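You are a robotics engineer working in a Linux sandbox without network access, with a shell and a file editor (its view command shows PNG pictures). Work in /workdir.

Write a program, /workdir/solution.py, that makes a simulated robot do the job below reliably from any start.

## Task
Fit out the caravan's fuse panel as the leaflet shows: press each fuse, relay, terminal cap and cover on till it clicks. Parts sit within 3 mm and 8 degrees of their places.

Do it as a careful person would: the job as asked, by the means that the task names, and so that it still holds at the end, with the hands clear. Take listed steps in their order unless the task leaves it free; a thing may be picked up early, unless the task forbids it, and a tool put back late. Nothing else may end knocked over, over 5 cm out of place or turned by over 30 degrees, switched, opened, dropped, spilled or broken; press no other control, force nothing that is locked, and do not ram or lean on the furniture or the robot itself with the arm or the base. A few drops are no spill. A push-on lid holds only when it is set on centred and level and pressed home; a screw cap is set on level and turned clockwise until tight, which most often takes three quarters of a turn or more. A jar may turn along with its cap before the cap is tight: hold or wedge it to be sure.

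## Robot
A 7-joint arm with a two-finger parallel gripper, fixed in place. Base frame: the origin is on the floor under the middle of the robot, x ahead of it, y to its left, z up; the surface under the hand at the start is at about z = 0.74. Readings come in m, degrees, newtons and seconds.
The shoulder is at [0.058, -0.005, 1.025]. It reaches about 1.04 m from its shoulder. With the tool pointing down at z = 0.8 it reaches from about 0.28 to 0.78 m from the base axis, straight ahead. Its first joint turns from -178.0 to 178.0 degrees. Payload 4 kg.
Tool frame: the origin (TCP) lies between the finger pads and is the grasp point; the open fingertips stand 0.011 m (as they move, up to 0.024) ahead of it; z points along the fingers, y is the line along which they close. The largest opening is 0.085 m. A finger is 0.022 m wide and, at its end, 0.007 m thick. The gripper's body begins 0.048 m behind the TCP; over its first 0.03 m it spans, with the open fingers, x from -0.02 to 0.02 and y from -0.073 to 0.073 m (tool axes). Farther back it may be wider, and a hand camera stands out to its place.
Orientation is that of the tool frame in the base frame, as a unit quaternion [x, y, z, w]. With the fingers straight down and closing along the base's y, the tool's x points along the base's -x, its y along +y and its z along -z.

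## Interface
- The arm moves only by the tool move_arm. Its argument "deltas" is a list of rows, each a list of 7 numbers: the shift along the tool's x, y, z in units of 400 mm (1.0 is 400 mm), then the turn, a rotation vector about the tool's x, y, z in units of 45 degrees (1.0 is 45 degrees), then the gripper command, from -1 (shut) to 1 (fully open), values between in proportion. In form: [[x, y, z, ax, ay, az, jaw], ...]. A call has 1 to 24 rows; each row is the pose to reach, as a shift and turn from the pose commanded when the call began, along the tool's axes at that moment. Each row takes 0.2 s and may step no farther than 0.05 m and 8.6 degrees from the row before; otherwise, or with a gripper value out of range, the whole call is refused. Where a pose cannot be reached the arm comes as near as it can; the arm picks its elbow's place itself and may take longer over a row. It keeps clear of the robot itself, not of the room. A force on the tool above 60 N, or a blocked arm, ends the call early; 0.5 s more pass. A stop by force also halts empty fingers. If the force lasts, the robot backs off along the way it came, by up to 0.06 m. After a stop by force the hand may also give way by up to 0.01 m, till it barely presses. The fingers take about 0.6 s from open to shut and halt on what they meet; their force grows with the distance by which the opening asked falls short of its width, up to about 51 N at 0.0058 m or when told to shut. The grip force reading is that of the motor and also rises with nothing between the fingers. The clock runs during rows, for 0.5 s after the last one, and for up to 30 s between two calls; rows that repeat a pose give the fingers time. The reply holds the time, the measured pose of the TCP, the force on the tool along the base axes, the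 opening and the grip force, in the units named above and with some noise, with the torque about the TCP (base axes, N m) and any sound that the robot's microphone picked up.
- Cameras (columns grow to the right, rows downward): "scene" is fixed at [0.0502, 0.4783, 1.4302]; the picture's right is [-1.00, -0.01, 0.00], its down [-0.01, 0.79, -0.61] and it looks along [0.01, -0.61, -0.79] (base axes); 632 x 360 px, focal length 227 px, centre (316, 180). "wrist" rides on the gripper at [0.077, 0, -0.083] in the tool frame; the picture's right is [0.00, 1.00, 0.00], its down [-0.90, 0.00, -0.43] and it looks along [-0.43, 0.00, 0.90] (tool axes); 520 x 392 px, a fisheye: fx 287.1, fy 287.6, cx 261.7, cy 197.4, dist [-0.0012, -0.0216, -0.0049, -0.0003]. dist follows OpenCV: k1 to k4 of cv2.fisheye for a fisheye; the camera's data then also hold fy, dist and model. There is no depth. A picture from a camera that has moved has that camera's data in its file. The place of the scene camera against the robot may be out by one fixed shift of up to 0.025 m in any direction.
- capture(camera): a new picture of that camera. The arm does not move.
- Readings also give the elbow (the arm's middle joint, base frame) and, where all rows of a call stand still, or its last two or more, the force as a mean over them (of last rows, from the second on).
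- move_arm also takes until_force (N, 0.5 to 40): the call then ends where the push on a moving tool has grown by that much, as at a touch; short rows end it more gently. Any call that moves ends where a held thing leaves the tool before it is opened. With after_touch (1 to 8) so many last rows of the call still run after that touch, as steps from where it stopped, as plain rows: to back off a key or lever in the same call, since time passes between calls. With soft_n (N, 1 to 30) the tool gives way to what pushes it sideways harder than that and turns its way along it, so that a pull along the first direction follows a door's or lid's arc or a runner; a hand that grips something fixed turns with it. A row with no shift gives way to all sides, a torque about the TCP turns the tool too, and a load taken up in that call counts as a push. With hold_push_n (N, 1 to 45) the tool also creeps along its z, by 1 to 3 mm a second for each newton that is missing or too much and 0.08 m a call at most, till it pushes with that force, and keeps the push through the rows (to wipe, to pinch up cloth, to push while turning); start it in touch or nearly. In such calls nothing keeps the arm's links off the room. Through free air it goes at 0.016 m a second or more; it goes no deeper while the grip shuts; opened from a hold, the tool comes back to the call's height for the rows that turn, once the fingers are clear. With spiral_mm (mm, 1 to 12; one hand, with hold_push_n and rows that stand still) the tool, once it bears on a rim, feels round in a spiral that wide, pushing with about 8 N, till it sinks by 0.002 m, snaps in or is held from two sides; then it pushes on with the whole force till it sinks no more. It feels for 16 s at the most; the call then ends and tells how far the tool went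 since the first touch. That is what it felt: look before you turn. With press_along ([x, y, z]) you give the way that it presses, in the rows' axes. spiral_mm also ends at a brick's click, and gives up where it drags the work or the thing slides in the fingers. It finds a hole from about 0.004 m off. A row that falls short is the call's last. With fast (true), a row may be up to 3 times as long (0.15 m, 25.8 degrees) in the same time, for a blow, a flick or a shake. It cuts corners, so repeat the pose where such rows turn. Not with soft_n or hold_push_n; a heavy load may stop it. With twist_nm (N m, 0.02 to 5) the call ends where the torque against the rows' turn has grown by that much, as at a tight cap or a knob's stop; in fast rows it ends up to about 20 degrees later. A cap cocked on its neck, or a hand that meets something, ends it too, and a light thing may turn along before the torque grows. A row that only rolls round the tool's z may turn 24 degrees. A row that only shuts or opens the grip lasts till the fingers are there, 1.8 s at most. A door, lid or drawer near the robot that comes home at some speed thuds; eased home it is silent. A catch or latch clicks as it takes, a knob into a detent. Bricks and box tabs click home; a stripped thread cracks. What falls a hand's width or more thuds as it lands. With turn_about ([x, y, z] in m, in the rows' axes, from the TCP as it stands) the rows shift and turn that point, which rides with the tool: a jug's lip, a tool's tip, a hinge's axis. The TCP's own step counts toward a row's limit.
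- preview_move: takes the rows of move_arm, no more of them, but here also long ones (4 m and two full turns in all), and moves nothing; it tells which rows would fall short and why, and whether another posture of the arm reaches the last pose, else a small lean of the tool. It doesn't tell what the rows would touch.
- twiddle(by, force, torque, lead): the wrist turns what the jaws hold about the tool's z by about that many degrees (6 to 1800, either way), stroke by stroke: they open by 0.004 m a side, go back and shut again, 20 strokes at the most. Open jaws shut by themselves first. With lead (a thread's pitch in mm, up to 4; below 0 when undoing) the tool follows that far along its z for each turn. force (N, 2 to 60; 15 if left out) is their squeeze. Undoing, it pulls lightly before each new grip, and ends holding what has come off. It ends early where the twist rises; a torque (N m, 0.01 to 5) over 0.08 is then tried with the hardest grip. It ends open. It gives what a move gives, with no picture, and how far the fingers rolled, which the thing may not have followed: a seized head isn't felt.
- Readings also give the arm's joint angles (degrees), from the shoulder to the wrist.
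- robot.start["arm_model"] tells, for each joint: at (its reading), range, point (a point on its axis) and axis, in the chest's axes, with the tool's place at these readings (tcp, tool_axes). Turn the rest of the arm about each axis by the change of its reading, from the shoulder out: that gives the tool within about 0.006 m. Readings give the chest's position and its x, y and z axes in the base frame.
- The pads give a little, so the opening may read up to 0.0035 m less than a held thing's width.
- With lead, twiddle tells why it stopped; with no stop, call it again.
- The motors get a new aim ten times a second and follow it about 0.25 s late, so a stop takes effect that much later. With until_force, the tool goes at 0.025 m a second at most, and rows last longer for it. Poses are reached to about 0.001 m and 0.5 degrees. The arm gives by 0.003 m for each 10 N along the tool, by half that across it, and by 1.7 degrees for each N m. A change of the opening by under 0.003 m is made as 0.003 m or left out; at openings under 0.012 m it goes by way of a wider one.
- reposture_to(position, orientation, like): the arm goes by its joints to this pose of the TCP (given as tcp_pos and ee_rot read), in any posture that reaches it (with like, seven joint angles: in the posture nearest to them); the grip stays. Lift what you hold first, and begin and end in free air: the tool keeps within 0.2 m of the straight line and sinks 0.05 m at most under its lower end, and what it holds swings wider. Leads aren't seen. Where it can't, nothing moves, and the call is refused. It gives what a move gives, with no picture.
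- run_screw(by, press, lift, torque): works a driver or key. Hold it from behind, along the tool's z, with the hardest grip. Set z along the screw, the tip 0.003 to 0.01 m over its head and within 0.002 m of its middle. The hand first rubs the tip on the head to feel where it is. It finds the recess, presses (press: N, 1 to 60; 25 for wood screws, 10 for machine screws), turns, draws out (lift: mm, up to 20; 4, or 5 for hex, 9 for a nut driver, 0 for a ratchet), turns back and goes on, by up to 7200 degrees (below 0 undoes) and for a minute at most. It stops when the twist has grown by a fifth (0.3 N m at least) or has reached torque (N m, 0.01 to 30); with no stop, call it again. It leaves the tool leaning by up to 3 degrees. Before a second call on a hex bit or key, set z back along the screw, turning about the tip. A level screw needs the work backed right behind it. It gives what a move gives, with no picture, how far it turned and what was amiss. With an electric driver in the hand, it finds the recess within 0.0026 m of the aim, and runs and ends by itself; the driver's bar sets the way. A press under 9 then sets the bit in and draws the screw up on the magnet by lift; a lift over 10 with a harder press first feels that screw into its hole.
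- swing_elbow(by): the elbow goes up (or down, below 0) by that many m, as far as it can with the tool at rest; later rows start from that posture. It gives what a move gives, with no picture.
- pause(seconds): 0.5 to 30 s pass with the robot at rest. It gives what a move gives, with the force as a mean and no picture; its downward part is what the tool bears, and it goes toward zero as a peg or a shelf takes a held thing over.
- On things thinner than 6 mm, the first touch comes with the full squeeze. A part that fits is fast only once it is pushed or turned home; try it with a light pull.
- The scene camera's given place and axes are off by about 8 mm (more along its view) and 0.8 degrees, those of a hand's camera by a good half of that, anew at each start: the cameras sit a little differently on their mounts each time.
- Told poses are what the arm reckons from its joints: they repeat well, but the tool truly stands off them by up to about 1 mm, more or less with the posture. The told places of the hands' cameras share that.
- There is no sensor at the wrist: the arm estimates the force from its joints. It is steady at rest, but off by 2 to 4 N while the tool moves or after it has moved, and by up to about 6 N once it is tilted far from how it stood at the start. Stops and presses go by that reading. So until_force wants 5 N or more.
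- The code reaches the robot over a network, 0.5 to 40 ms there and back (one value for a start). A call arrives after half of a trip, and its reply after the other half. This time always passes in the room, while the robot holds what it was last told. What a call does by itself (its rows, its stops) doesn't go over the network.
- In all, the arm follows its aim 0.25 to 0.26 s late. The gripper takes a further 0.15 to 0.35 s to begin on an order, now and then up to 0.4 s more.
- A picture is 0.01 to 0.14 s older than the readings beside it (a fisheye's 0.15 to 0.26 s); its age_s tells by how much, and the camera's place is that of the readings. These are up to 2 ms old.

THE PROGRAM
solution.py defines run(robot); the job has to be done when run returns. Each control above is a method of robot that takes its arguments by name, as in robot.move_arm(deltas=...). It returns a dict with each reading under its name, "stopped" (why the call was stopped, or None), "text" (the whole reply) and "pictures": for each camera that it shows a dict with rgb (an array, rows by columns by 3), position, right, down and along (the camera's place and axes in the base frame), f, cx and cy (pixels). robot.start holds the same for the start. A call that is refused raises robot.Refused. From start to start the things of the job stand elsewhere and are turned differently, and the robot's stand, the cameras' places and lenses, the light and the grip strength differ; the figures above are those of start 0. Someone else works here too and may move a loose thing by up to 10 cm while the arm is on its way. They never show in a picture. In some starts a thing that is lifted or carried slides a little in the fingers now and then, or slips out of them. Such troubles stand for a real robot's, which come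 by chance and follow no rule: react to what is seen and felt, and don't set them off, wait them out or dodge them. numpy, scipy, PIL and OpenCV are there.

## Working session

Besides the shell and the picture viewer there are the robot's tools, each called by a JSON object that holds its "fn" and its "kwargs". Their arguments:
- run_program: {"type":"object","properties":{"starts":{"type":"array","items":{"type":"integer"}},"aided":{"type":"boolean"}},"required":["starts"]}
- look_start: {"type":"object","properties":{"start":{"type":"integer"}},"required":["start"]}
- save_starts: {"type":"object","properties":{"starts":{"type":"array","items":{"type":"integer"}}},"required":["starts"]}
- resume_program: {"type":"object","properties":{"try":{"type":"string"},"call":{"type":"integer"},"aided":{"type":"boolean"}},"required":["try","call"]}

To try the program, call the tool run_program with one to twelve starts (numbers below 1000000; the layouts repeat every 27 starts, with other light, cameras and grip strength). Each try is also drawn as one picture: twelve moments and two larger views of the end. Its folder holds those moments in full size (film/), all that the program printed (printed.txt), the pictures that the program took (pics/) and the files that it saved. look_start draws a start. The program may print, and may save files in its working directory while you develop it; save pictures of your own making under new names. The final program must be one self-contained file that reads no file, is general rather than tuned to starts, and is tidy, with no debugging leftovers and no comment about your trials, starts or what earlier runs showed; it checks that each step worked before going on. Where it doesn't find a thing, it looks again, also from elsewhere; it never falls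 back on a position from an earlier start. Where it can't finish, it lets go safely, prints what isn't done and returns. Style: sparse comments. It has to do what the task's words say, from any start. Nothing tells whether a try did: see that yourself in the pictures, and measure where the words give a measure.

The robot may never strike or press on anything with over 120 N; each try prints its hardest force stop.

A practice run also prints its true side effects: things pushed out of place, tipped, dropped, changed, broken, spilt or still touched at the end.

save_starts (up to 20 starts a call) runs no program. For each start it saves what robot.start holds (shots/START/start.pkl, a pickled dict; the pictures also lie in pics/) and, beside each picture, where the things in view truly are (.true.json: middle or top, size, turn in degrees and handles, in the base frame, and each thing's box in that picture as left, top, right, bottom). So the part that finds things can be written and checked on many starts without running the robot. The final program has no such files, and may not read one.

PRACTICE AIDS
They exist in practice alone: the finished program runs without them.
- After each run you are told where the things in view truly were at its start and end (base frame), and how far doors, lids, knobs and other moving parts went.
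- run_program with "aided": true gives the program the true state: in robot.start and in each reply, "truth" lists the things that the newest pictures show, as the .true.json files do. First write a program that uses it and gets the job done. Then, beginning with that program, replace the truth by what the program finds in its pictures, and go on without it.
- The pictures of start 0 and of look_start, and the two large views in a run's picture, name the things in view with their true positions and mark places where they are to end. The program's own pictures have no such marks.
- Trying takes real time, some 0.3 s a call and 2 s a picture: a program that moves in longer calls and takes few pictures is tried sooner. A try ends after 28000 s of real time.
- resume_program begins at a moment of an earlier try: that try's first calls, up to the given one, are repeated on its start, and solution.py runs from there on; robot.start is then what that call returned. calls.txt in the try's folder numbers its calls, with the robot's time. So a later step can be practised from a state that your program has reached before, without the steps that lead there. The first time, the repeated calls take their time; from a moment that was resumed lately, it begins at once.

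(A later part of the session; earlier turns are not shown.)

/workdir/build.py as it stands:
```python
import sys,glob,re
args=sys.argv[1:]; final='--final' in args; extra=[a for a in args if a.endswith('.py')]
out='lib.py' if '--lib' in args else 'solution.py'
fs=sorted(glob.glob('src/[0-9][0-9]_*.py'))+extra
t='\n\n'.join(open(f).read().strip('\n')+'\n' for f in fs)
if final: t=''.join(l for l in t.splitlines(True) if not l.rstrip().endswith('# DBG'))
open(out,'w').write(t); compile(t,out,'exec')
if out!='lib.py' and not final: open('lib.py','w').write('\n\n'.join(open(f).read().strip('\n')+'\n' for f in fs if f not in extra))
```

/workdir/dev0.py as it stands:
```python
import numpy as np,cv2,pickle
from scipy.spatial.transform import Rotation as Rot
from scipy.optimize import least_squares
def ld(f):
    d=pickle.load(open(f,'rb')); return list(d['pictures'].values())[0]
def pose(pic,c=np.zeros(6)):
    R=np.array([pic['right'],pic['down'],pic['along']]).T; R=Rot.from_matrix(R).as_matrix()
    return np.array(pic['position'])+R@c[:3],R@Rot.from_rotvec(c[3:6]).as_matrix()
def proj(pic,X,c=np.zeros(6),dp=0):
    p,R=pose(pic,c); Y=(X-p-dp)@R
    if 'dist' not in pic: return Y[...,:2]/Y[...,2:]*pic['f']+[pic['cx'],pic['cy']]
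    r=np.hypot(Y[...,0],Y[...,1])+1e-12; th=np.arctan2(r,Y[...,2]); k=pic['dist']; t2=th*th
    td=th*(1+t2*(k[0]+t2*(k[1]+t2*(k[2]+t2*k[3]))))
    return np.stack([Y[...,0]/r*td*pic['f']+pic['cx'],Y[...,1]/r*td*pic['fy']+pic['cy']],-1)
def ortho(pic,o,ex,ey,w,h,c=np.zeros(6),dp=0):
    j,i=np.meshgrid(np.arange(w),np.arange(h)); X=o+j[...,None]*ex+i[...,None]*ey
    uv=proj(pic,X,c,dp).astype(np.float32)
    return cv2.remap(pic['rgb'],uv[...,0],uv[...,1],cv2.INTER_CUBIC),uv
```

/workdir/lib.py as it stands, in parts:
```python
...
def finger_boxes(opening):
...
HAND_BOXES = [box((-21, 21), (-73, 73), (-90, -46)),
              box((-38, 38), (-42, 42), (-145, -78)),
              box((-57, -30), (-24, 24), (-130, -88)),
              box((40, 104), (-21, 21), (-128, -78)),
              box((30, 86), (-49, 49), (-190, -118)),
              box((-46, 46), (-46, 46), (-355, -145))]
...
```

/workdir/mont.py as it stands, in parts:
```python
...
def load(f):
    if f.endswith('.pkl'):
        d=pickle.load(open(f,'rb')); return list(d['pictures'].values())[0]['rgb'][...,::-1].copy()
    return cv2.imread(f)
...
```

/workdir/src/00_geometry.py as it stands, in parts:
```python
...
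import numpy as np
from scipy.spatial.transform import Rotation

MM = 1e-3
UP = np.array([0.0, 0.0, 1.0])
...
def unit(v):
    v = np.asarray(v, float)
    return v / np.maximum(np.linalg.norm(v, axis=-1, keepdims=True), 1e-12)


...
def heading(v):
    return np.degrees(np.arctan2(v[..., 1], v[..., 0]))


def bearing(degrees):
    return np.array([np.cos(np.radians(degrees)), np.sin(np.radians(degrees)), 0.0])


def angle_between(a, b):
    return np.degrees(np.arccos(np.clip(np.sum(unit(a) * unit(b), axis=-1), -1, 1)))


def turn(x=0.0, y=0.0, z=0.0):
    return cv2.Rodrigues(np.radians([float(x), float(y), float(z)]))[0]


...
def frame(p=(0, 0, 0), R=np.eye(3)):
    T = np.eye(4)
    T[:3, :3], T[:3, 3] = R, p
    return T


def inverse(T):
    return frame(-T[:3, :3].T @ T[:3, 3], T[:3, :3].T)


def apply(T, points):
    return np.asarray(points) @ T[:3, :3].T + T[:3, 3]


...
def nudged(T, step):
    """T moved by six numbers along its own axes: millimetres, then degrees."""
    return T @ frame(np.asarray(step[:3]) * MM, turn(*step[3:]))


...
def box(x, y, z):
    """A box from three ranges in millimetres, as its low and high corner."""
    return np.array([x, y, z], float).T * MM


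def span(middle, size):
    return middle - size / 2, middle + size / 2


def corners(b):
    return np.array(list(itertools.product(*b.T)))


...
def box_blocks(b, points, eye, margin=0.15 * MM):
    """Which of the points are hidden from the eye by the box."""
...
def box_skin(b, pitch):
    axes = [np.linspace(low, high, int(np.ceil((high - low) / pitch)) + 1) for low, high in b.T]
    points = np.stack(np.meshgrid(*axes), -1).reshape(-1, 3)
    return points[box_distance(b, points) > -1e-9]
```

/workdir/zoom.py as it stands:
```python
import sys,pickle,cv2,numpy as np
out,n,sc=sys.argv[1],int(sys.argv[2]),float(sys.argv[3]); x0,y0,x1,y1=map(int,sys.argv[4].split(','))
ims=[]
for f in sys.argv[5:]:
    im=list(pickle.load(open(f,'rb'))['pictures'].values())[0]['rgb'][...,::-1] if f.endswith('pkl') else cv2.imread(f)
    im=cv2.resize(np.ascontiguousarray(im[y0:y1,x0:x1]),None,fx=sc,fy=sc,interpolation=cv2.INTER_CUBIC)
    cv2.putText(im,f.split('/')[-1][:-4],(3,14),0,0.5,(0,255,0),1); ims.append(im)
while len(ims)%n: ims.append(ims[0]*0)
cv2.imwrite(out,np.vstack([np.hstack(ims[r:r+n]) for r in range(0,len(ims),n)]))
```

{"fn": "run_program", "kwargs": {"starts": [0]}}

```text
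start 0: the program ran to its end; ended at 107 s after 116 calls; force stops 0; side effects: none; picture: runs/013_start0/film.png
truly, at the start (base frame, m): red fuse middle [0.688, -0.188, 0.743], turned -164.0 degrees; orange fuse middle [0.693, 0.157, 0.743], turned -31.0 degrees; blue fuse middle [0.599, 0.294, 0.743], turned -170.0 degrees; red fuse middle [0.653, 0.106, 0.743], turned -177.0 degrees; yellow fuse middle [0.745, -0.314, 0.743], turned -52.0 degrees; blue fuse middle [0.557, -0.43, 0.743], turned 55.0 degrees; green fuse middle [0.495, 0.427, 0.743], turned 151.0 degrees; orange fuse middle [0.661, -0.479, 0.743], turned -16.0 degrees; yellow fuse middle [0.427, 0.044, 0.743], turned -107.0 degrees; red fuse middle [0.466, -0.292, 0.743], turned 98.0 degrees; black relay middle [0.581, -0.173, 0.748], turned 75.0 degrees; purple relay middle [0.667, -0.235, 0.748], turned 174.0 degrees; black relay middle [0.632, -0.152, 0.748], turned -103.0 degrees; red terminal cap middle [0.676, -0.128, 0.751], turned 165.0 degrees; black terminal cap middle [0.718, -0.451, 0.751], turned 107.0 degrees; fuse cover middle [0.666, -0.016, 0.752], turned 78.0 degrees
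truly, at the end (base frame, m): red fuse middle [0.688, -0.188, 0.743], turned -164.0 degrees; orange fuse middle [0.693, 0.157, 0.743], turned -31.0 degrees; blue fuse middle [0.599, 0.294, 0.743], turned -170.0 degrees; red fuse middle [0.653, 0.106, 0.743], turned -177.0 degrees; yellow fuse middle [0.745, -0.314, 0.743], turned -52.0 degrees; blue fuse middle [0.557, -0.43, 0.743], turned 55.0 degrees; green fuse middle [0.495, 0.427, 0.743], turned 151.0 degrees; orange fuse middle [0.661, -0.479, 0.743], turned -16.0 degrees; yellow fuse middle [0.427, 0.044, 0.743], turned -107.0 degrees; red fuse middle [0.466, -0.292, 0.743], turned 98.0 degrees; black relay middle [0.581, -0.173, 0.748], turned 75.0 degrees; purple relay middle [0.431, -0.127, 0.751], turned -160.0 degrees; black relay middle [0.632, -0.152, 0.748], turned -103.0 degrees; red terminal cap middle [0.58, -0.108, 0.779], turned 165.0 degrees; black terminal cap middle [0.718, -0.451, 0.751], turned 107.0 degrees; fuse cover middle [0.58, 0.056, 0.781], turned 90.0 degrees
 59, 64, 90, -56, 68, -53]  
    t89.4 [0.5799, 0.056, 0.804] F[0.1, 0.2, 0.4] w0.0307 g19.0 q[40, 59, 64, 90, -57, 68, -53]  
    t90.1 [0.5802, 0.056, 0.8037] F[0.6, -0.1, 2.4] w0.0307 g19.5 q[40, 59, 64, 90, -57, 68, -53]  
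    t90.8 [0.5804, 0.056, 0.8036] F[-0.1, -0.1, 5.0] w0.0307 g19.4 q[40, 59, 64, 90, -57, 68, -54]  
    t91.5 [0.5807, 0.0561, 0.8034] F[-1.2, -0.1, 8.9] w0.0307 g19.1 q[40, 59, 64, 90, -57, 68, -54]  
    t92.2 [0.5807, 0.056, 0.8033] F[-2.0, -0.1, 10.7] w0.0307 g19.9 q[40, 59, 64, 90, -57, 68, -53]  
    t93.0 [0.5807, 0.056, 0.8033] F[-1.0, 0.0, 13.9] w0.0307 g18.8 q[40, 59, 64, 90, -57, 68, -53]  
    t93.7 [0.5807, 0.056, 0.8032] F[-1.7, 0.0, 15.6] w0.0307 g19.2 q[40, 59, 64, 90, -57, 68, -53]  
    t94.4 [0.5807, 0.0559, 0.8031] F[-2.7, -0.1, 19.2] w0.0307 g19.8 q[40, 59, 64, 90, -57, 68, -53]  
    t95.1 [0.5807, 0.0559, 0.8031] F[-3.4, -0.1, 21.2] w0.0307 g19.1 q[40, 59, 64, 91, -57, 68, -53]  
    t95.8 [0.5807, 0.0558, 0.8025] F[-4.3, -0.2, 23.6] w0.0307 g20.0 q[40, 59, 64, 91, -57, 67, -53]  
    t96.5 [0.5807, 0.0559, 0.8018] F[-4.3, -0.3, 23.5] w0.0307 g19.7 q[40, 59, 64, 91, -57, 67, -53]  
    t97.2 [0.5803, 0.0556, 0.7995] F[-4.3, 0.6, 23.4] w0.0307 g19.5 q[40, 59, 64, 91, -57, 67, -53] snap 
    t98.2 [0.5803, 0.0556, 0.7993] F[1.1, 0.5, 2.1] w0.0307 g18.9 q[40, 59, 64, 91, -57, 67, -53]  
    t99.4 [0.58, 0.0557, 0.7991] F[0.5, 0.9, 1.2] w0.0461 g0.1 q[40, 59, 64, 91, -57, 67, -53]  
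    t100.3 [0.5801, 0.0564, 0.8498] F[1.0, 0.1, 0.3] w0.0461 g0.0 q[41, 55, 67, 88, -53, 72, -55]  
    t103.5 [0.5504, 0.0006, 0.8793] F[1.4, 1.4, 1.3] w0.0851 g0.1 q[33, 36, 50, 105, -40, 47, 36]  
    t104.9 [0.55, 0.0005, 0.9999] F[-0.2, 1.3, 1.3] w0.0851 g0.0 q[33, 34, 56, 82, -28, 79, 24]  
short
    t107.3 [0.7002, 0.0001, 1.0739] F[-0.3, 1.0, 0.8] w0.0851 g0.0 q[3, 58, 45, 8, -41, 116, 3]  
    ended early: 0]]
    missed by [-1.498e+02 -1.000e-01  7.610e+01] [-0.2  0.   0.3]
time_s: 107.3
tcp_pos: [0.7002, 0.0001, 1.0739]
ee_rot: [1.0, -0.003, 0.0, 0.002]
wrist_force: [-0.3, 1.0, 0.8]
ft_torque: [-0.24, 0.1, 0.06]
grip_width: 0.0851
grip_force: 0.0
joint angles: [3.1, 57.6, 44.7, 8.1, -41.3, 116.5, 3.1]
elbow: [0.4169, 0.012, 1.247]
out of reach, approached as far as the arm can: row 5 (row 5: joint 6 at its end (1 is at the shoulder); short by 0.042 m and 0.0 degrees)
joints allow a turn about the tool's z of: [180.0, -170.0]
chest position: [-0.0, -0.0, 1.0248]
chest axes: [[1.0, 0.0, 0.0], [0.0, 1.0, 0.0], [0.0, 0.0, 1.0]]
```

```bash
cd /workdir; R=runs/013_start0; head -78 $R/printed.txt | cut -c1-125 | awk 'NR<4 || NR>8' | cut -c4- ; python3 zoom.py v/a.png 4 2 172,140,352,310 $R/{cap0,cap1,cap3,rel0,rel1,rel2,rel3,rel4,cov0,cov1,cov2,cov4}.pkl
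```

```text
 t0.0 [0.5409, 0.0541, 0.9962] F[0.0, 0.0, 0.0] w0.0851 g0.1 q[-24, 36, -54, 81, 29, 78, 150]  
 t5.3 [0.6359, -0.0751, 0.9279] F[-1.4, 1.3, 0.8] w0.0317 g0.0 q[-9, 42, -3, 66, 2, 72, -4]  
 t7.8 [0.6762, -0.1283, 0.8999] F[-0.2, 1.2, 0.9] w0.0317 g0.1 q[-5, 51, 16, 54, -13, 76, -72]  
 t14.3 [0.5802, -0.1077, 0.8224] F[-0.2, -0.1, 0.4] w0.0184 g30.0 q[-4, 44, 14, 86, -12, 52, -68]  
 t15.0 [0.5802, -0.1077, 0.8214] F[-0.2, 0.9, 0.5] w0.0184 g29.6 q[-4, 44, 14, 87, -12, 51, -68]  
 t15.7 [0.58, -0.1077, 0.8203] F[-0.2, 0.8, 0.8] w0.0184 g30.2 q[-4, 44, 14, 87, -12, 51, -68]  
 t16.5 [0.5801, -0.1077, 0.8181] F[0.0, 0.6, 1.1] w0.0184 g29.8 q[-4, 44, 14, 87, -12, 51, -68]  
 t17.2 [0.58, -0.1075, 0.8172] F[-0.1, 1.0, 0.9] w0.0184 g30.4 q[-4, 44, 14, 87, -12, 51, -68]  
 t17.9 [0.5801, -0.1075, 0.8151] F[0.1, 1.5, 0.6] w0.0184 g29.9 q[-4, 44, 14, 87, -13, 50, -68]  
 t18.6 [0.5797, -0.1077, 0.8137] F[0.2, 1.7, 1.0] w0.0184 g29.8 q[-4, 44, 14, 87, -13, 50, -68]  
 t19.3 [0.5801, -0.1076, 0.8124] F[0.0, 1.7, 1.2] w0.0184 g30.0 q[-4, 44, 14, 87, -13, 50, -68]  
 t20.0 [0.5799, -0.1076, 0.8108] F[-0.4, 2.2, 1.0] w0.0184 g29.4 q[-4, 44, 14, 87, -13, 50, -68]  
 t20.8 [0.5797, -0.109, 0.809] F[-0.8, 2.0, 0.6] w0.0184 g29.6 q[-4, 45, 14, 87, -13, 50, -68]  
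 t21.5 [0.5798, -0.1079, 0.8081] F[-0.2, 2.4, 1.0] w0.0184 g29.3 q[-4, 45, 14, 87, -13, 50, -68]  
 t22.2 [0.58, -0.1082, 0.8063] F[0.1, 2.3, 1.5] w0.0184 g30.2 q[-4, 45, 14, 87, -13, 49, -68]  
 t22.9 [0.5799, -0.1082, 0.8052] F[0.1, 1.8, 1.1] w0.0184 g29.9 q[-4, 45, 14, 87, -13, 49, -68]  
 t23.6 [0.58, -0.1082, 0.8037] F[-0.4, 1.5, 0.7] w0.0184 g29.7 q[-4, 45, 14, 87, -13, 49, -68]  
 t24.3 [0.5803, -0.1082, 0.8023] F[-0.1, 1.3, 2.1] w0.0184 g30.0 q[-4, 45, 14, 87, -13, 49, -68]  
 t25.0 [0.5803, -0.1082, 0.8023] F[-0.6, 1.4, 4.2] w0.0184 g29.6 q[-4, 45, 14, 87, -13, 49, -68]  
 t25.7 [0.5805, -0.1082, 0.8022] F[-1.1, 1.6, 5.9] w0.0184 g29.9 q[-4, 45, 14, 87, -13, 49, -68]  
 t26.4 [0.5805, -0.1081, 0.8022] F[-1.1, 1.7, 8.9] w0.0184 g29.7 q[-4, 45, 14, 88, -13, 49, -68]  
 t27.2 [0.5805, -0.1081, 0.8021] F[-1.7, 1.9, 10.9] w0.0184 g29.8 q[-4, 45, 14, 88, -13, 49, -68]  
 t27.9 [0.5805, -0.108, 0.8021] F[-2.3, 2.0, 12.6] w0.0184 g29.6 q[-4, 45, 14, 88, -13, 49, -68]  
 t28.6 [0.5805, -0.108, 0.802] F[-3.5, 2.2, 16.0] w0.0184 g30.0 q[-4, 45, 14, 88, -13, 48, -68]  
 t29.3 [0.5802, -0.1078, 0.8011] F[-4.7, 2.6, 16.2] w0.0184 g30.0 q[-4, 45, 14, 88, -13, 48, -68] snap 
 t30.3 [0.5803, -0.1078, 0.8011] F[-0.2, 1.2, 0.3] w0.0184 g29.7 q[-4, 45, 14, 88, -13, 49, -68]  
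 t31.4 [0.5802, -0.1078, 0.801] F[-0.4, 1.1, 0.0] w0.0347 g0.1 q[-4, 45, 14, 88, -13, 49, -68]  
 t32.4 [0.5792, -0.1075, 0.8511] F[-0.2, 0.6, 0.0] w0.0347 g0.0 q[-3, 41, 15, 85, -12, 55, -69]  
ay
 t35.8 [0.6727, -0.2356, 0.7994] F[0.2, 1.3, 1.0] w0.0347 g0.0 q[-23, 61, -4, 52, 4, 67, 13]  
 t36.7 [0.6717, -0.2353, 0.7681] F[-0.1, 1.2, 1.3] w0.0347 g0.0 q[-23, 63, -4, 54, 4, 63, 13]  
 t38.3 [0.6719, -0.2352, 0.7688] F[0.2, 1.6, 1.6] w0.0227 g29.3 q[-23, 63, -4, 54, 4, 64, 13]  
 t39.2 [0.6728, -0.2355, 0.85] F[-0.4, 0.3, 0.0] w0.0227 g29.2 q[-23, 58, -4, 49, 4, 73, 13]  
 t42.5 [0.4001, -0.1011, 0.8417] F[-0.7, 1.0, 1.4] w0.0179 g0.0 q[-41, 28, -32, 120, 25, 38, 82]  stopped in row 13: the h
 ended early: 0]]
pped in row 13: the held thing left the tool; the commanded pose is now the measured one
 missed by [ -1.1   0.1 -61.7] [-0.1 -0.2 -0. ]
 t43.4 [0.3993, -0.0992, 0.7675] F[1.1, 0.4, 0.6] w0.0179 g0.0 q[-33, 38, -23, 123, 34, 25, 73]  
 t44.5 [0.3993, -0.0996, 0.7677] F[0.5, 1.6, 0.3] w0.036 g0.1 q[-33, 37, -23, 123, 34, 25, 73]  
 t47.6 [0.4004, -0.0997, 0.8199] F[0.1, 0.7, 0.9] w0.036 g0.0 q[29, 44, 69, 123, -54, 53, -17]  
 t49.9 [0.4003, -0.0833, 0.8025] F[0.2, 2.7, 1.0] w0.036 g0.1 q[77, 98, 82, 117, -40, 52, -74]  
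 t51.0 [0.4, -0.0829, 0.7615] F[0.9, 2.0, 0.5] w0.036 g0.2 q[77, 102, 78, 115, -44, 52, -77]  
 t52.3 [0.3999, -0.0831, 0.7623] F[1.1, 1.6, 0.2] w0.0 g38.1 q[77, 102, 78, 115, -44, 52, -77]  
 t53.5 [0.3996, -0.0837, 0.8626] F[1.0, 2.0, 0.6] w0.0 g37.8 q[77, 92, 88, 119, -35, 53, -69]  
t [ 0.55       -0.06623901  0.80837448]
 t56.9 [0.5503, -0.0662, 0.8587] F[-0.2, 0.1, 2.1] w0.0 g37.8 q[8, 52, 55, 88, -59, 86, -29]  
 t57.6 [0.5496, -0.0661, 0.8226] F[0.8, 0.1, 1.1] w0.0 g38.0 q[7, 56, 54, 89, -62, 84, -26]  
 t58.7 [0.5499, -0.0659, 0.8205] F[0.3, 0.7, 1.4] w0.0 g38.0 q[7, 56, 54, 90, -62, 84, -26]  
 t59.4 [0.5499, -0.0662, 0.8191] F[-0.3, 0.4, 0.8] w0.0 g38.6 q[7, 56, 54, 90, -62, 83, -26]  
 t60.1 [0.5501, -0.0661, 0.8171] F[-0.2, 0.0, 1.2] w0.0 g37.9 q[7, 56, 54, 90, -62, 83, -26]  
 t60.8 [0.5501, -0.0661, 0.8166] F[-0.1, 0.2, 1.0] w0.0 g38.4 q[7, 56, 54, 90, -62, 83, -26]  
 t61.5 [0.5502, -0.0662, 0.8144] F[-0.6, 0.1, 1.7] w0.0 g38.9 q[7, 56, 54, 90, -63, 83, -26]  
 t62.2 [0.5501, -0.0663, 0.8132] F[-0.3, 0.0, 1.8] w0.0 g38.6 q[7, 57, 54, 90, -63, 83, -26]  
 t63.0 [0.5502, -0.0663, 0.8111] F[0.2, 0.6, 2.0] w0.0 g38.0 q[7, 57, 54, 90, -63, 83, -26]  
 t63.7 [0.55, -0.0664, 0.8099] F[0.3, 0.8, 1.9] w0.0 g38.1 q[7, 57, 53, 90, -63, 83, -26]  
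 t64.4 [0.5501, -0.0663, 0.8087] F[0.1, 1.1, 2.1] w0.0 g37.7 q[7, 57, 53, 90, -63, 82, -26]  
 t65.1 [0.55, -0.0662, 0.8061] F[0.2, -0.2, 1.0] w0.0 g39.1 q[7, 57, 53, 90, -63, 82, -26]  
 t65.8 [0.5499, -0.0663, 0.8054] F[0.2, -0.1, 0.7] w0.0 g37.8 q[7, 57, 53, 90, -63, 82, -25]  
 t66.5 [0.55, -0.0663, 0.8041] F[-0.6, -0.5, 0.9] w0.0 g38.6 q[7, 57, 53, 90, -63, 82, -25]  
 t67.2 [0.5501, -0.0654, 0.8027] F[-0.4, -0.4, 0.9] w0.0 g38.3 q[7, 58, 53, 90, -63, 82, -25]  
 t68.0 [0.55, -0.0653, 0.8027] F[-1.5, -0.1, 4.4] w0.0 g38.2 q[7, 58, 53, 90, -63, 82, -25]  
 t68.7 [0.55, -0.0653, 0.8027] F[-1.9, 0.0, 6.3] w0.0 g38.7 q[7, 58, 53, 90, -63, 82, -25]  
 t69.4 [0.55, -0.0654, 0.8027] F[-2.9, 0.2, 10.0] w0.0 g38.5 q[7, 58, 53, 90, -63, 82, -25]  
 t70.1 [0.55, -0.0654, 0.8026] F[-3.4, 0.4, 12.0] w0.0 g37.8 q[7, 58, 53, 90, -63, 82, -25]  
 t70.8 [0.5501, -0.0656, 0.8026] F[-4.3, 0.4, 15.5] w0.0 g37.4 q[7, 58, 53, 90, -64, 82, -25]  
 t71.5 [0.5503, -0.0658, 0.8025] F[-4.5, 0.4, 17.2] w0.0 g37.9 q[7, 58, 53, 90, -64, 82, -25]  
 t72.2 [0.5507, -0.0663, 0.8021] F[-5.3, 0.3, 20.6] w0.0 g38.0 q[6, 58, 52, 90, -64, 82, -25]  
 t72.9 [0.5506, -0.0664, 0.802] F[-4.4, -0.2, 22.8] w0.0 g38.1 q[6, 58, 52, 90, -64, 82, -25]  
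 t73.7 [0.5506, -0.0664, 0.802] F[-4.8, -0.1, 24.4] w0.0 g37.9 q[6, 58, 52, 90, -64, 82, -25]  
 t74.7 [0.5503, -0.0662, 0.8021] F[0.7, -1.9, 2.7] w0.0 g38.0 q[7, 57, 53, 90, -63, 82, -25]  
 t75.8 [0.5498, -0.0654, 0.8015] F[0.2, 0.6, 1.0] w0.0347 g0.1 q[7, 57, 52, 90, -63, 81, -25]  
 t76.7 [0.5501, -0.0652, 0.8521] F[0.3, 1.0, 1.6] w0.0347 g0.0 q[8, 53, 55, 88, -60, 86, -29]  
er
```

View /workdir/v/a.png

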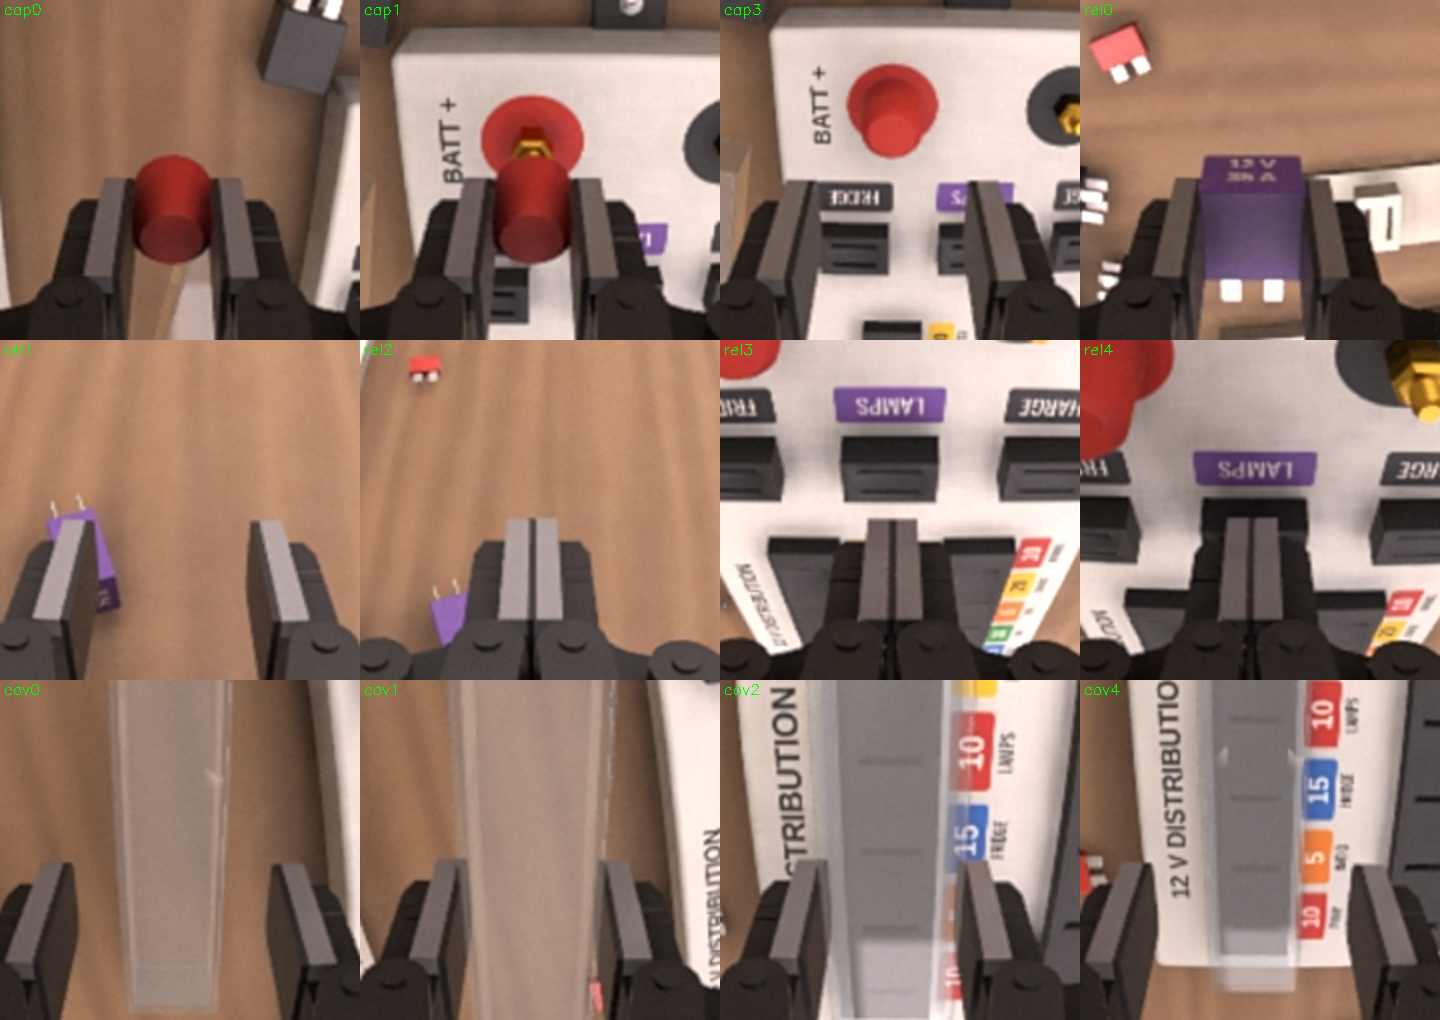

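```bash
cd /workdir
sed -i 's/^from scipy.spatial.transform import Rotation/from scipy.optimize import least_squares\nfrom scipy.spatial import ConvexHull\nfrom scipy.spatial.transform import Rotation/' src/00_geometry.py
cat > src/20_camera.py <<'E'
class View:
    """A wrist picture with the camera's place, corrected by how the camera sits on its mount."""

    def __init__(self, picture, tool, opening, mount):
        self.rgb = picture['rgb'].astype(np.float32)
        self.focal = np.array([picture['f'], picture.get('fy', picture['f'])])
        self.centre = np.array([picture['cx'], picture['cy']])
        self.dist = np.array(picture['dist'])
        axes = np.array([picture['right'], picture['down'], picture['along']]).T
        self.told = frame(picture['position'], Rotation.from_matrix(axes).as_matrix())
        self.tool, self.opening = tool, opening
        self.remount(mount)

    def remount(self, mount):
        self.pose = nudged(self.told, mount)
        self.eye = self.pose[:3, 3]
        height, width = self.rgb.shape[:2]
        rows, columns = np.mgrid[:height, :width]
        self.lens = np.hypot(columns - self.centre[0], rows - self.centre[1]) < 0.97 * self.focal[0]
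        self.lens[:2] = self.lens[-2:] = self.lens[:, :2] = self.lens[:, -2:] = False
        hand = np.zeros((height, width), np.uint8)
        for b in finger_boxes(self.opening) + HAND_BOXES[:1]:
            outline = self.project(apply(self.tool, box_skin(b, 0.012))).astype(np.float32)
            cv2.fillConvexPoly(hand, np.round(cv2.convexHull(outline)).astype(np.int32), 1)
        margin = 7 if np.any(mount) else 31
        self.clear = (self.lens & (cv2.dilate(hand, np.ones((margin, margin))) == 0)).astype(np.float32)

    def project(self, points, pose=None):
        pose = self.pose if pose is None else pose
        local = (points - pose[:3, 3]) @ pose[:3, :3]
        radius = np.hypot(local[..., 0], local[..., 1]) + 1e-12
        theta = np.minimum(np.arctan2(radius, local[..., 2]), 1.45)
        bent = theta * np.polyval([*self.dist[::-1], 1], theta * theta)
        return local[..., :2] * (bent / radius)[..., None] * self.focal + self.centre

    def rays(self, pixels):
        xy = (np.asarray(pixels, float) - self.centre) / self.focal
        bent = np.linalg.norm(xy, axis=-1, keepdims=True) + 1e-12
        theta = bent
        for _ in range(6):
            theta = bent / np.polyval([*self.dist[::-1], 1], theta * theta)
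        return np.concatenate([xy / bent * np.sin(theta), np.cos(theta)], -1) @ self.pose[:3, :3].T

    def on_level(self, pixels, z):
        rays = self.rays(pixels)
        return self.eye + rays * (z - self.eye[2]) / np.minimum(rays[..., 2:], -1e-3)

    def shows(self, points):
        return sample(self.clear, self.project(points)) > 0.99


def sample(image, pixels, mode=cv2.INTER_LINEAR):
    shape = pixels.shape[:-1]
    if pixels.size == 0:
        return np.zeros(shape + image.shape[2:], np.float32)
    flat = pixels.astype(np.float32).reshape(-1, shape[-1] if len(shape) > 1 else 1, 2)
    return cv2.remap(image, flat, None, mode).reshape(shape + image.shape[2:])


def grid(middle, half, pitch):
    """Level points around a middle; columns run along x and rows along y."""
    steps = np.arange(-round(half / pitch), round(half / pitch) + 1) * pitch
    x, y = np.meshgrid(steps, steps)
    return np.stack([x, y, 0 * x], -1) + middle


def find_edges(view, points, tangents, reach, darker=None):
    """Searches across each model edge for the picture's edge. Returns pixels, normals and contrasts."""
    pixels = view.project(points)
    along = unit(view.project(points + 0.2 * MM * tangents) - pixels)
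    normals = along[:, ::-1] * [1, -1]
    if darker is not None:
        normals *= np.sign(np.sum(normals * (view.project(points + 0.2 * MM * darker) - pixels), -1, keepdims=True))
    offsets = np.arange(-reach - 1, reach + 1.01, 0.5)
    line = pixels[:, None] + offsets[:, None] * normals[:, None]
    profile = sum(sample(view.rgb, line + k * along[:, None], cv2.INTER_CUBIC) for k in (-1, 0, 1)) / 3
    slope = profile[:, 2:] - profile[:, :-2]
    strength = np.linalg.norm(slope, axis=-1) if darker is None else np.maximum(-slope.sum(-1), 0)
    before, here, after = strength[:, :-2], strength[:, 1:-1], strength[:, 2:]
    peaks = (here >= before) & (here >= after)
    best = np.argmax(peaks * np.sqrt(here) * np.exp(-(offsets[2:-2] / (reach + 0.5)) ** 2), 1)
    pick = np.arange(len(best)), best
    offset = offsets[2:-2][best] + 0.25 * (before - after)[pick] / np.minimum((before - 2 * here + after)[pick], -1e-6)
    return pixels + np.clip(offset, -reach, reach)[:, None] * normals, normals, here[pick] * peaks[pick]


def soften(errors, scale):
    """Residuals whose squares grow only logarithmically, so that stray edges count little."""
    return np.sign(errors) * scale * np.sqrt(np.log1p((errors / scale) ** 2))
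E
cat > src/30_panel.py <<'E'
# Panel axes: x along the fuse rows toward the relays, y toward the printed title, z up from the table.
PANEL_TOP, BLOCK_TOP, SOCKET_TOP, POST_TOP = 28.3, 35.5, 39.0, 47.0
FUSE_XS, ROW_YS, RELAY_YS = (-108, -82, -56, -30, -4), (30, -30), (44, 0, -44)
RELAY_X, POST_X = 52, 108
LABEL_RGB = {'red': (205, 50, 50), 'orange': (240, 125, 45), 'yellow': (240, 195, 45), 'green': (65, 150, 70),
             'blue': (55, 100, 185), 'purple': (130, 80, 170), 'black': (60, 60, 62)}
ROW_COLOURS = (('red', 'orange', 'blue', 'red', 'yellow'), ('blue', 'green', 'orange', 'yellow', 'red'))
RELAY_COLOURS, CAP_COLOURS = ('black', 'purple', 'black'), ('red', 'black')
PANEL_BODY = box(span(0, 268), span(0, 140), (0, PANEL_TOP))
PANEL_TABS = [box(span(x, 16), span(0, 18), (0, 4)) for x in (-142, 142)]
PANEL_BLOCKS = ([box(span(-56, 130), span(y, 25), (PANEL_TOP, BLOCK_TOP)) for y in ROW_YS]
                + [box(span(RELAY_X, 17), span(y, 24), (PANEL_TOP, SOCKET_TOP)) for y in RELAY_YS])
PANEL_POSTS = [box(span(POST_X, 12), span(y, 12), (PANEL_TOP, POST_TOP)) for y in ROW_YS]


def rectangle(x, y, width, height, z):
    return np.array([[x + i * width / 2, y + j * height / 2, z] for i, j in ((-1, -1), (1, -1), (1, 1), (-1, 1))]) * MM


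def circle(x, y, radius, z, n=24):
    return np.array([[x, y, z] + radius * bearing(a) for a in np.arange(n) * 360 / n]) * MM


PANEL_PRINT = ([(rectangle(x, y - 21, 22, 11, PANEL_TOP), colour)
                for y, row in zip(ROW_YS, ROW_COLOURS) for x, colour in zip(FUSE_XS, row)]
               + [(rectangle(RELAY_X + 20, y, 13, 28, PANEL_TOP), colour) for y, colour in zip(RELAY_YS, RELAY_COLOURS)]
               + [(circle(POST_X, y, 15, PANEL_TOP), colour) for y, colour in zip(ROW_YS, CAP_COLOURS)])


def outline_points(polygons, pitch=3 * MM):
    points, tangents = [], []
    for polygon in polygons:
        for a, b in zip(polygon, np.roll(polygon, -1, 0)):
            n = max(1, int(np.linalg.norm(b - a) / pitch))
            points += [a + (b - a) * (k + 1) / (n + 1) for k in range(n)]
            tangents += [unit(b - a)] * n
    return np.array(points), np.array(tangents)


PRINT_POINTS, PRINT_TANGENTS = outline_points([polygon for polygon, _ in PANEL_PRINT])


def panel_template(yaw, pitch):
    """The panel from above on a table-coloured ground, and the mask of the panel with a rim."""
    size, fine = 2 * round(0.17 / pitch) + 1, 3
    image, mask = np.full((size * fine, size * fine, 3), (160, 115, 85), np.uint8), np.zeros((size, size), np.uint8)

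    def pixels(polygon, scale):
        return np.round((((polygon @ turn(z=yaw).T)[:, :2] / pitch + size / 2) * scale - 0.5) * 16).astype(np.int32)

    cv2.fillConvexPoly(mask, pixels(rectangle(0, 0, 288, 160, 0), 1), 1, shift=4)
    cv2.fillConvexPoly(image, pixels(rectangle(0, 0, 268, 140, 0), fine), (225, 220, 215), shift=4)
    for polygon, colour in PANEL_PRINT + [(corners(b)[[0, 4, 6, 2]], 'black') for b in PANEL_BLOCKS]:
        cv2.fillConvexPoly(image, pixels(polygon, fine), LABEL_RGB[colour], shift=4)
    return cv2.resize(image, (size, size), interpolation=cv2.INTER_AREA).astype(np.float32), mask.astype(np.float32)


def match_template(view, middle, half, pitch, yaws, template, least_seen=0.45):
    """Best correlation of a level template with the picture, over places and yaws: score, place and yaw."""
    points = grid(middle, half, pitch)
    pixels = view.project(points)
    seen = (sample(view.clear, pixels) > 0.99).astype(np.float32)
    blur = max(0.4, 0.4 * pitch * view.focal[0] / np.linalg.norm(view.eye - middle))
    image = sample(cv2.GaussianBlur(view.rgb, (0, 0), blur), pixels).min(-1) * seen
    best = -1.0, None, None

    def slide(a, b):
        return cv2.matchTemplate(a, b, cv2.TM_CCORR)

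    for yaw in yaws:
        pattern, mask = template(yaw, pitch)
        pattern = pattern.min(-1) * mask
        n = np.maximum(slide(seen, mask), 1)
        sum_image, sum_pattern = slide(image, mask), slide(seen, pattern)
        spread = (np.maximum(slide(image * image, mask) - sum_image ** 2 / n, 50 * n)
                  * np.maximum(slide(seen, pattern * pattern) - sum_pattern ** 2 / n, 50 * n))
        share = n / mask.sum()
        score = (slide(image, pattern) - sum_image * sum_pattern / n) / np.sqrt(spread)
        score *= (share > least_seen) * (0.8 + 0.2 * share)
        row, column = np.unravel_index(score.argmax(), score.shape)
        if score[row, column] > best[0]:
            best = score[row, column], points[row + len(mask) // 2, column + len(mask) // 2], yaw
    return best


def spot_panel(view, table, near=None):
    """The panel's pose as one picture shows it, or None."""
    z = table + PANEL_TOP * MM
    if near is None:
        middle = view.on_level(view.centre, z)
        score, place, yaw = match_template(view, middle, 0.65, 5 * MM, np.arange(0, 360, 6), panel_template)
        if score < 0.4:
            return None
    else:
        place, yaw = np.array([*near[:2, 3], z]), heading(near[:3, 0])
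    score, place, yaw = match_template(view, place, 0.2, 1.5 * MM, yaw + np.arange(-4, 4.1), panel_template, 0.3)
    return frame([*place[:2], table], turn(z=yaw)) if score > 0.5 else None


def print_edges(view, panel, reach, obstacles=()):
    """Model points on the outlines of the panel's labels, with the picture's edges that belong to them."""
    eye = apply(inverse(panel), view.eye)
    points = apply(panel, PRINT_POINTS)
    good = view.shows(points) & (angle_between(view.eye - points, UP) < 68)
    for b in PANEL_BLOCKS + PANEL_POSTS + list(obstacles):
        good &= ~box_blocks(b, PRINT_POINTS, eye, -0.9 * MM)
    tangents = PRINT_TANGENTS[good] @ panel[:3, :3].T
    pixels, normals, contrast = find_edges(view, points[good], tangents, reach, np.cross(UP, tangents))
    return PRINT_POINTS[good][contrast > 25], pixels[contrast > 25], normals[contrast > 25]


def refine_panel(view, panel, reaches=(4, 2, 1.5), obstacles=(), slack=(2, 2, 2, 0.1, 0.1, 0.3)):
    """The panel's pose that best fits one picture, with the edges used; None if too few fit."""
    start, step = panel, np.zeros(6)
    for reach in reaches:
        edges = points, pixels, normals = print_edges(view, panel, reach, obstacles)
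        if len(points) < 40:
            return None, None

        def errors(step):
            return np.sum((view.project(apply(nudged(start, step), points)) - pixels) * normals, 1)

        step = least_squares(lambda s: np.r_[soften(errors(s), reach / 4), 0.5 * s / slack], step).x
        panel = nudged(start, step)
    return (panel, edges) if np.mean(np.abs(errors(step)) < 0.8) > 0.7 else (None, None)


def calibrate(views, edges, panel, mount):
    """Fits the camera's seat on its mount and the panel's place to the label edges of several pictures."""
    def unpack(x):
        return x[:6], nudged(panel, [*x[6:8], 0, 0, 0, x[8]]), x[9], x[10:].reshape(-1, 6)

    def residuals(x):
        seat, pose, spread, sway = unpack(x)
        errors = [np.sum((view.project(apply(nudged(pose, off), points), nudged(view.told, seat)) - pixels) * normals, 1)
                  for view, (points, pixels, normals), off in zip(views, edges, sway)]
        return np.r_[soften(np.concatenate(errors) - spread, 0.5) / 0.6,
                     (sway / [0.4, 0.4, 0.4, 0.04, 0.04, 0.04]).ravel(), seat / [6, 6, 6, 0.6, 0.6, 0.6]]

    fit = least_squares(residuals, np.r_[mount, np.zeros(4 + 6 * len(views))])
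    print('    calibrated', np.round(fit.x[:10], 2), np.round(fit.x[10:].reshape(-1, 6)[:, :3], 1).tolist(), np.median(np.abs(fit.fun)))  # DBG
    return unpack(fit.x)[:2]
E
python3 build.py --lib; cat > t1.py <<'E'
from lib import *
import dev0
names=[f'm{i}' for i in range(13)]+['r0','c0','c1']
P=[dev0.ld(f'runs/005_start0/{n}.pkl') for n in names]
d=pickle.load(open('shots/0/start.pkl','rb')); p=d['pictures']['wrist']
CT=inverse(frame(d['tcp_pos'],Rotation.from_quat(d['ee_rot']).as_matrix()))@frame(p['position'],np.array([p['right'],p['down'],p['along']]).T)
print(np.round(CT,4))
def mk(p,mount,op=0.085):
    told=frame(p['position'],np.array([p['right'],p['down'],p['along']]).T); return View(p,told@inverse(CT),op,mount)
if __name__=='__main__':
    V=[mk(p,np.zeros(6)) for p in P]
    t=time.time(); pan=spot_panel(V[0],0.74); print(pan[:3,3],heading(pan[:3,0]),time.time()-t)
    mount=np.zeros(6)
    for it in range(2):
        E=[];W=[]
        for v in V:
            q=spot_panel(v,0.74,pan) if it==0 else pan
            if q is None: print('no spot'); continue
            q,e=refine_panel(v,q,(7,4,2,1.5),slack=(9,9,9,.5,.5,1))
            if q is None: print('no fit'); continue
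            E.append(e);W.append(v)
        t=time.time(); mount,pan=calibrate(W,E,pan,mount); print(pan[:3,3],heading(pan[:3,0]),time.time()-t,[len(e[0]) for e in E])
        for v in V: v.remount(mount)
    pickle.dump((mount,pan),open('cal0.pkl','wb'))
E
python3 t1.py
```

```text
[[ 1.300e-03 -9.026e-01 -4.305e-01  7.680e-02]
 [ 1.000e+00  1.200e-03  7.000e-04 -3.000e-04]
 [ 0.000e+00 -4.305e-01  9.026e-01 -8.370e-02]
 [ 0.000e+00  0.000e+00  0.000e+00  1.000e+00]]
[ 5.46636463e-01 -4.97873226e-04  7.40000000e-01] -91.0 0.6348855495452881
no spot
    calibrated [ 1.03  0.89 -6.62  0.2   0.31 -0.39 -0.03  3.73  1.11 -0.02] [[-0.2, -0.7, -0.3], [-0.0, -0.0, -0.0], [-0.1, 0.0, -0.0], [0.1, 0.1, 0.1], [-0.0, 0.1, 0.0], [0.0, 0.0, 0.1], [-0.4, 0.2, -0.0], [0.4, -0.2, -0.1], [-0.2, -0.1, 0.1], [0.0, 0.0, 0.0], [-0.1, 0.3, 0.4], [-0.1, 0.1, -0.1], [0.5, 0.1, 0.3], [0.1, -0.2, -0.1], [-0.1, 0.2, 0.1]] 0.16660607567507033
[ 5.50364688e-01 -5.28539909e-04  7.40000000e-01] -89.88949636713451 2.259563446044922 [277, 215, 185, 245, 275, 295, 309, 177, 134, 250, 230, 133, 154, 144, 146]
    calibrated [ 1.08  0.88 -6.64  0.2   0.3  -0.37  0.01 -0.01 -0.02 -0.02] [[-0.2, -0.7, -0.3], [-0.0, -0.0, -0.0], [-0.1, 0.1, 0.0], [0.1, 0.1, 0.1], [-0.0, 0.1, 0.0], [0.0, 0.0, 0.1], [-0.4, 0.2, 0.0], [0.4, -0.2, -0.1], [-0.2, -0.1, 0.1], [0.0, 0.1, 0.1], [-0.1, 0.3, 0.4], [-0.1, 0.1, -0.1], [0.5, 0.1, 0.3], [0.2, -0.1, -0.1], [0.1, -0.2, -0.1], [-0.2, 0.2, 0.2]] 0.16615386255866305
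[ 5.50352982e-01 -5.37526565e-04  7.40000000e-01] -89.91304986964269 1.5754704475402832 [285, 228, 203, 264, 283, 301, 317, 188, 138, 264, 237, 151, 154, 111, 161, 146]
```

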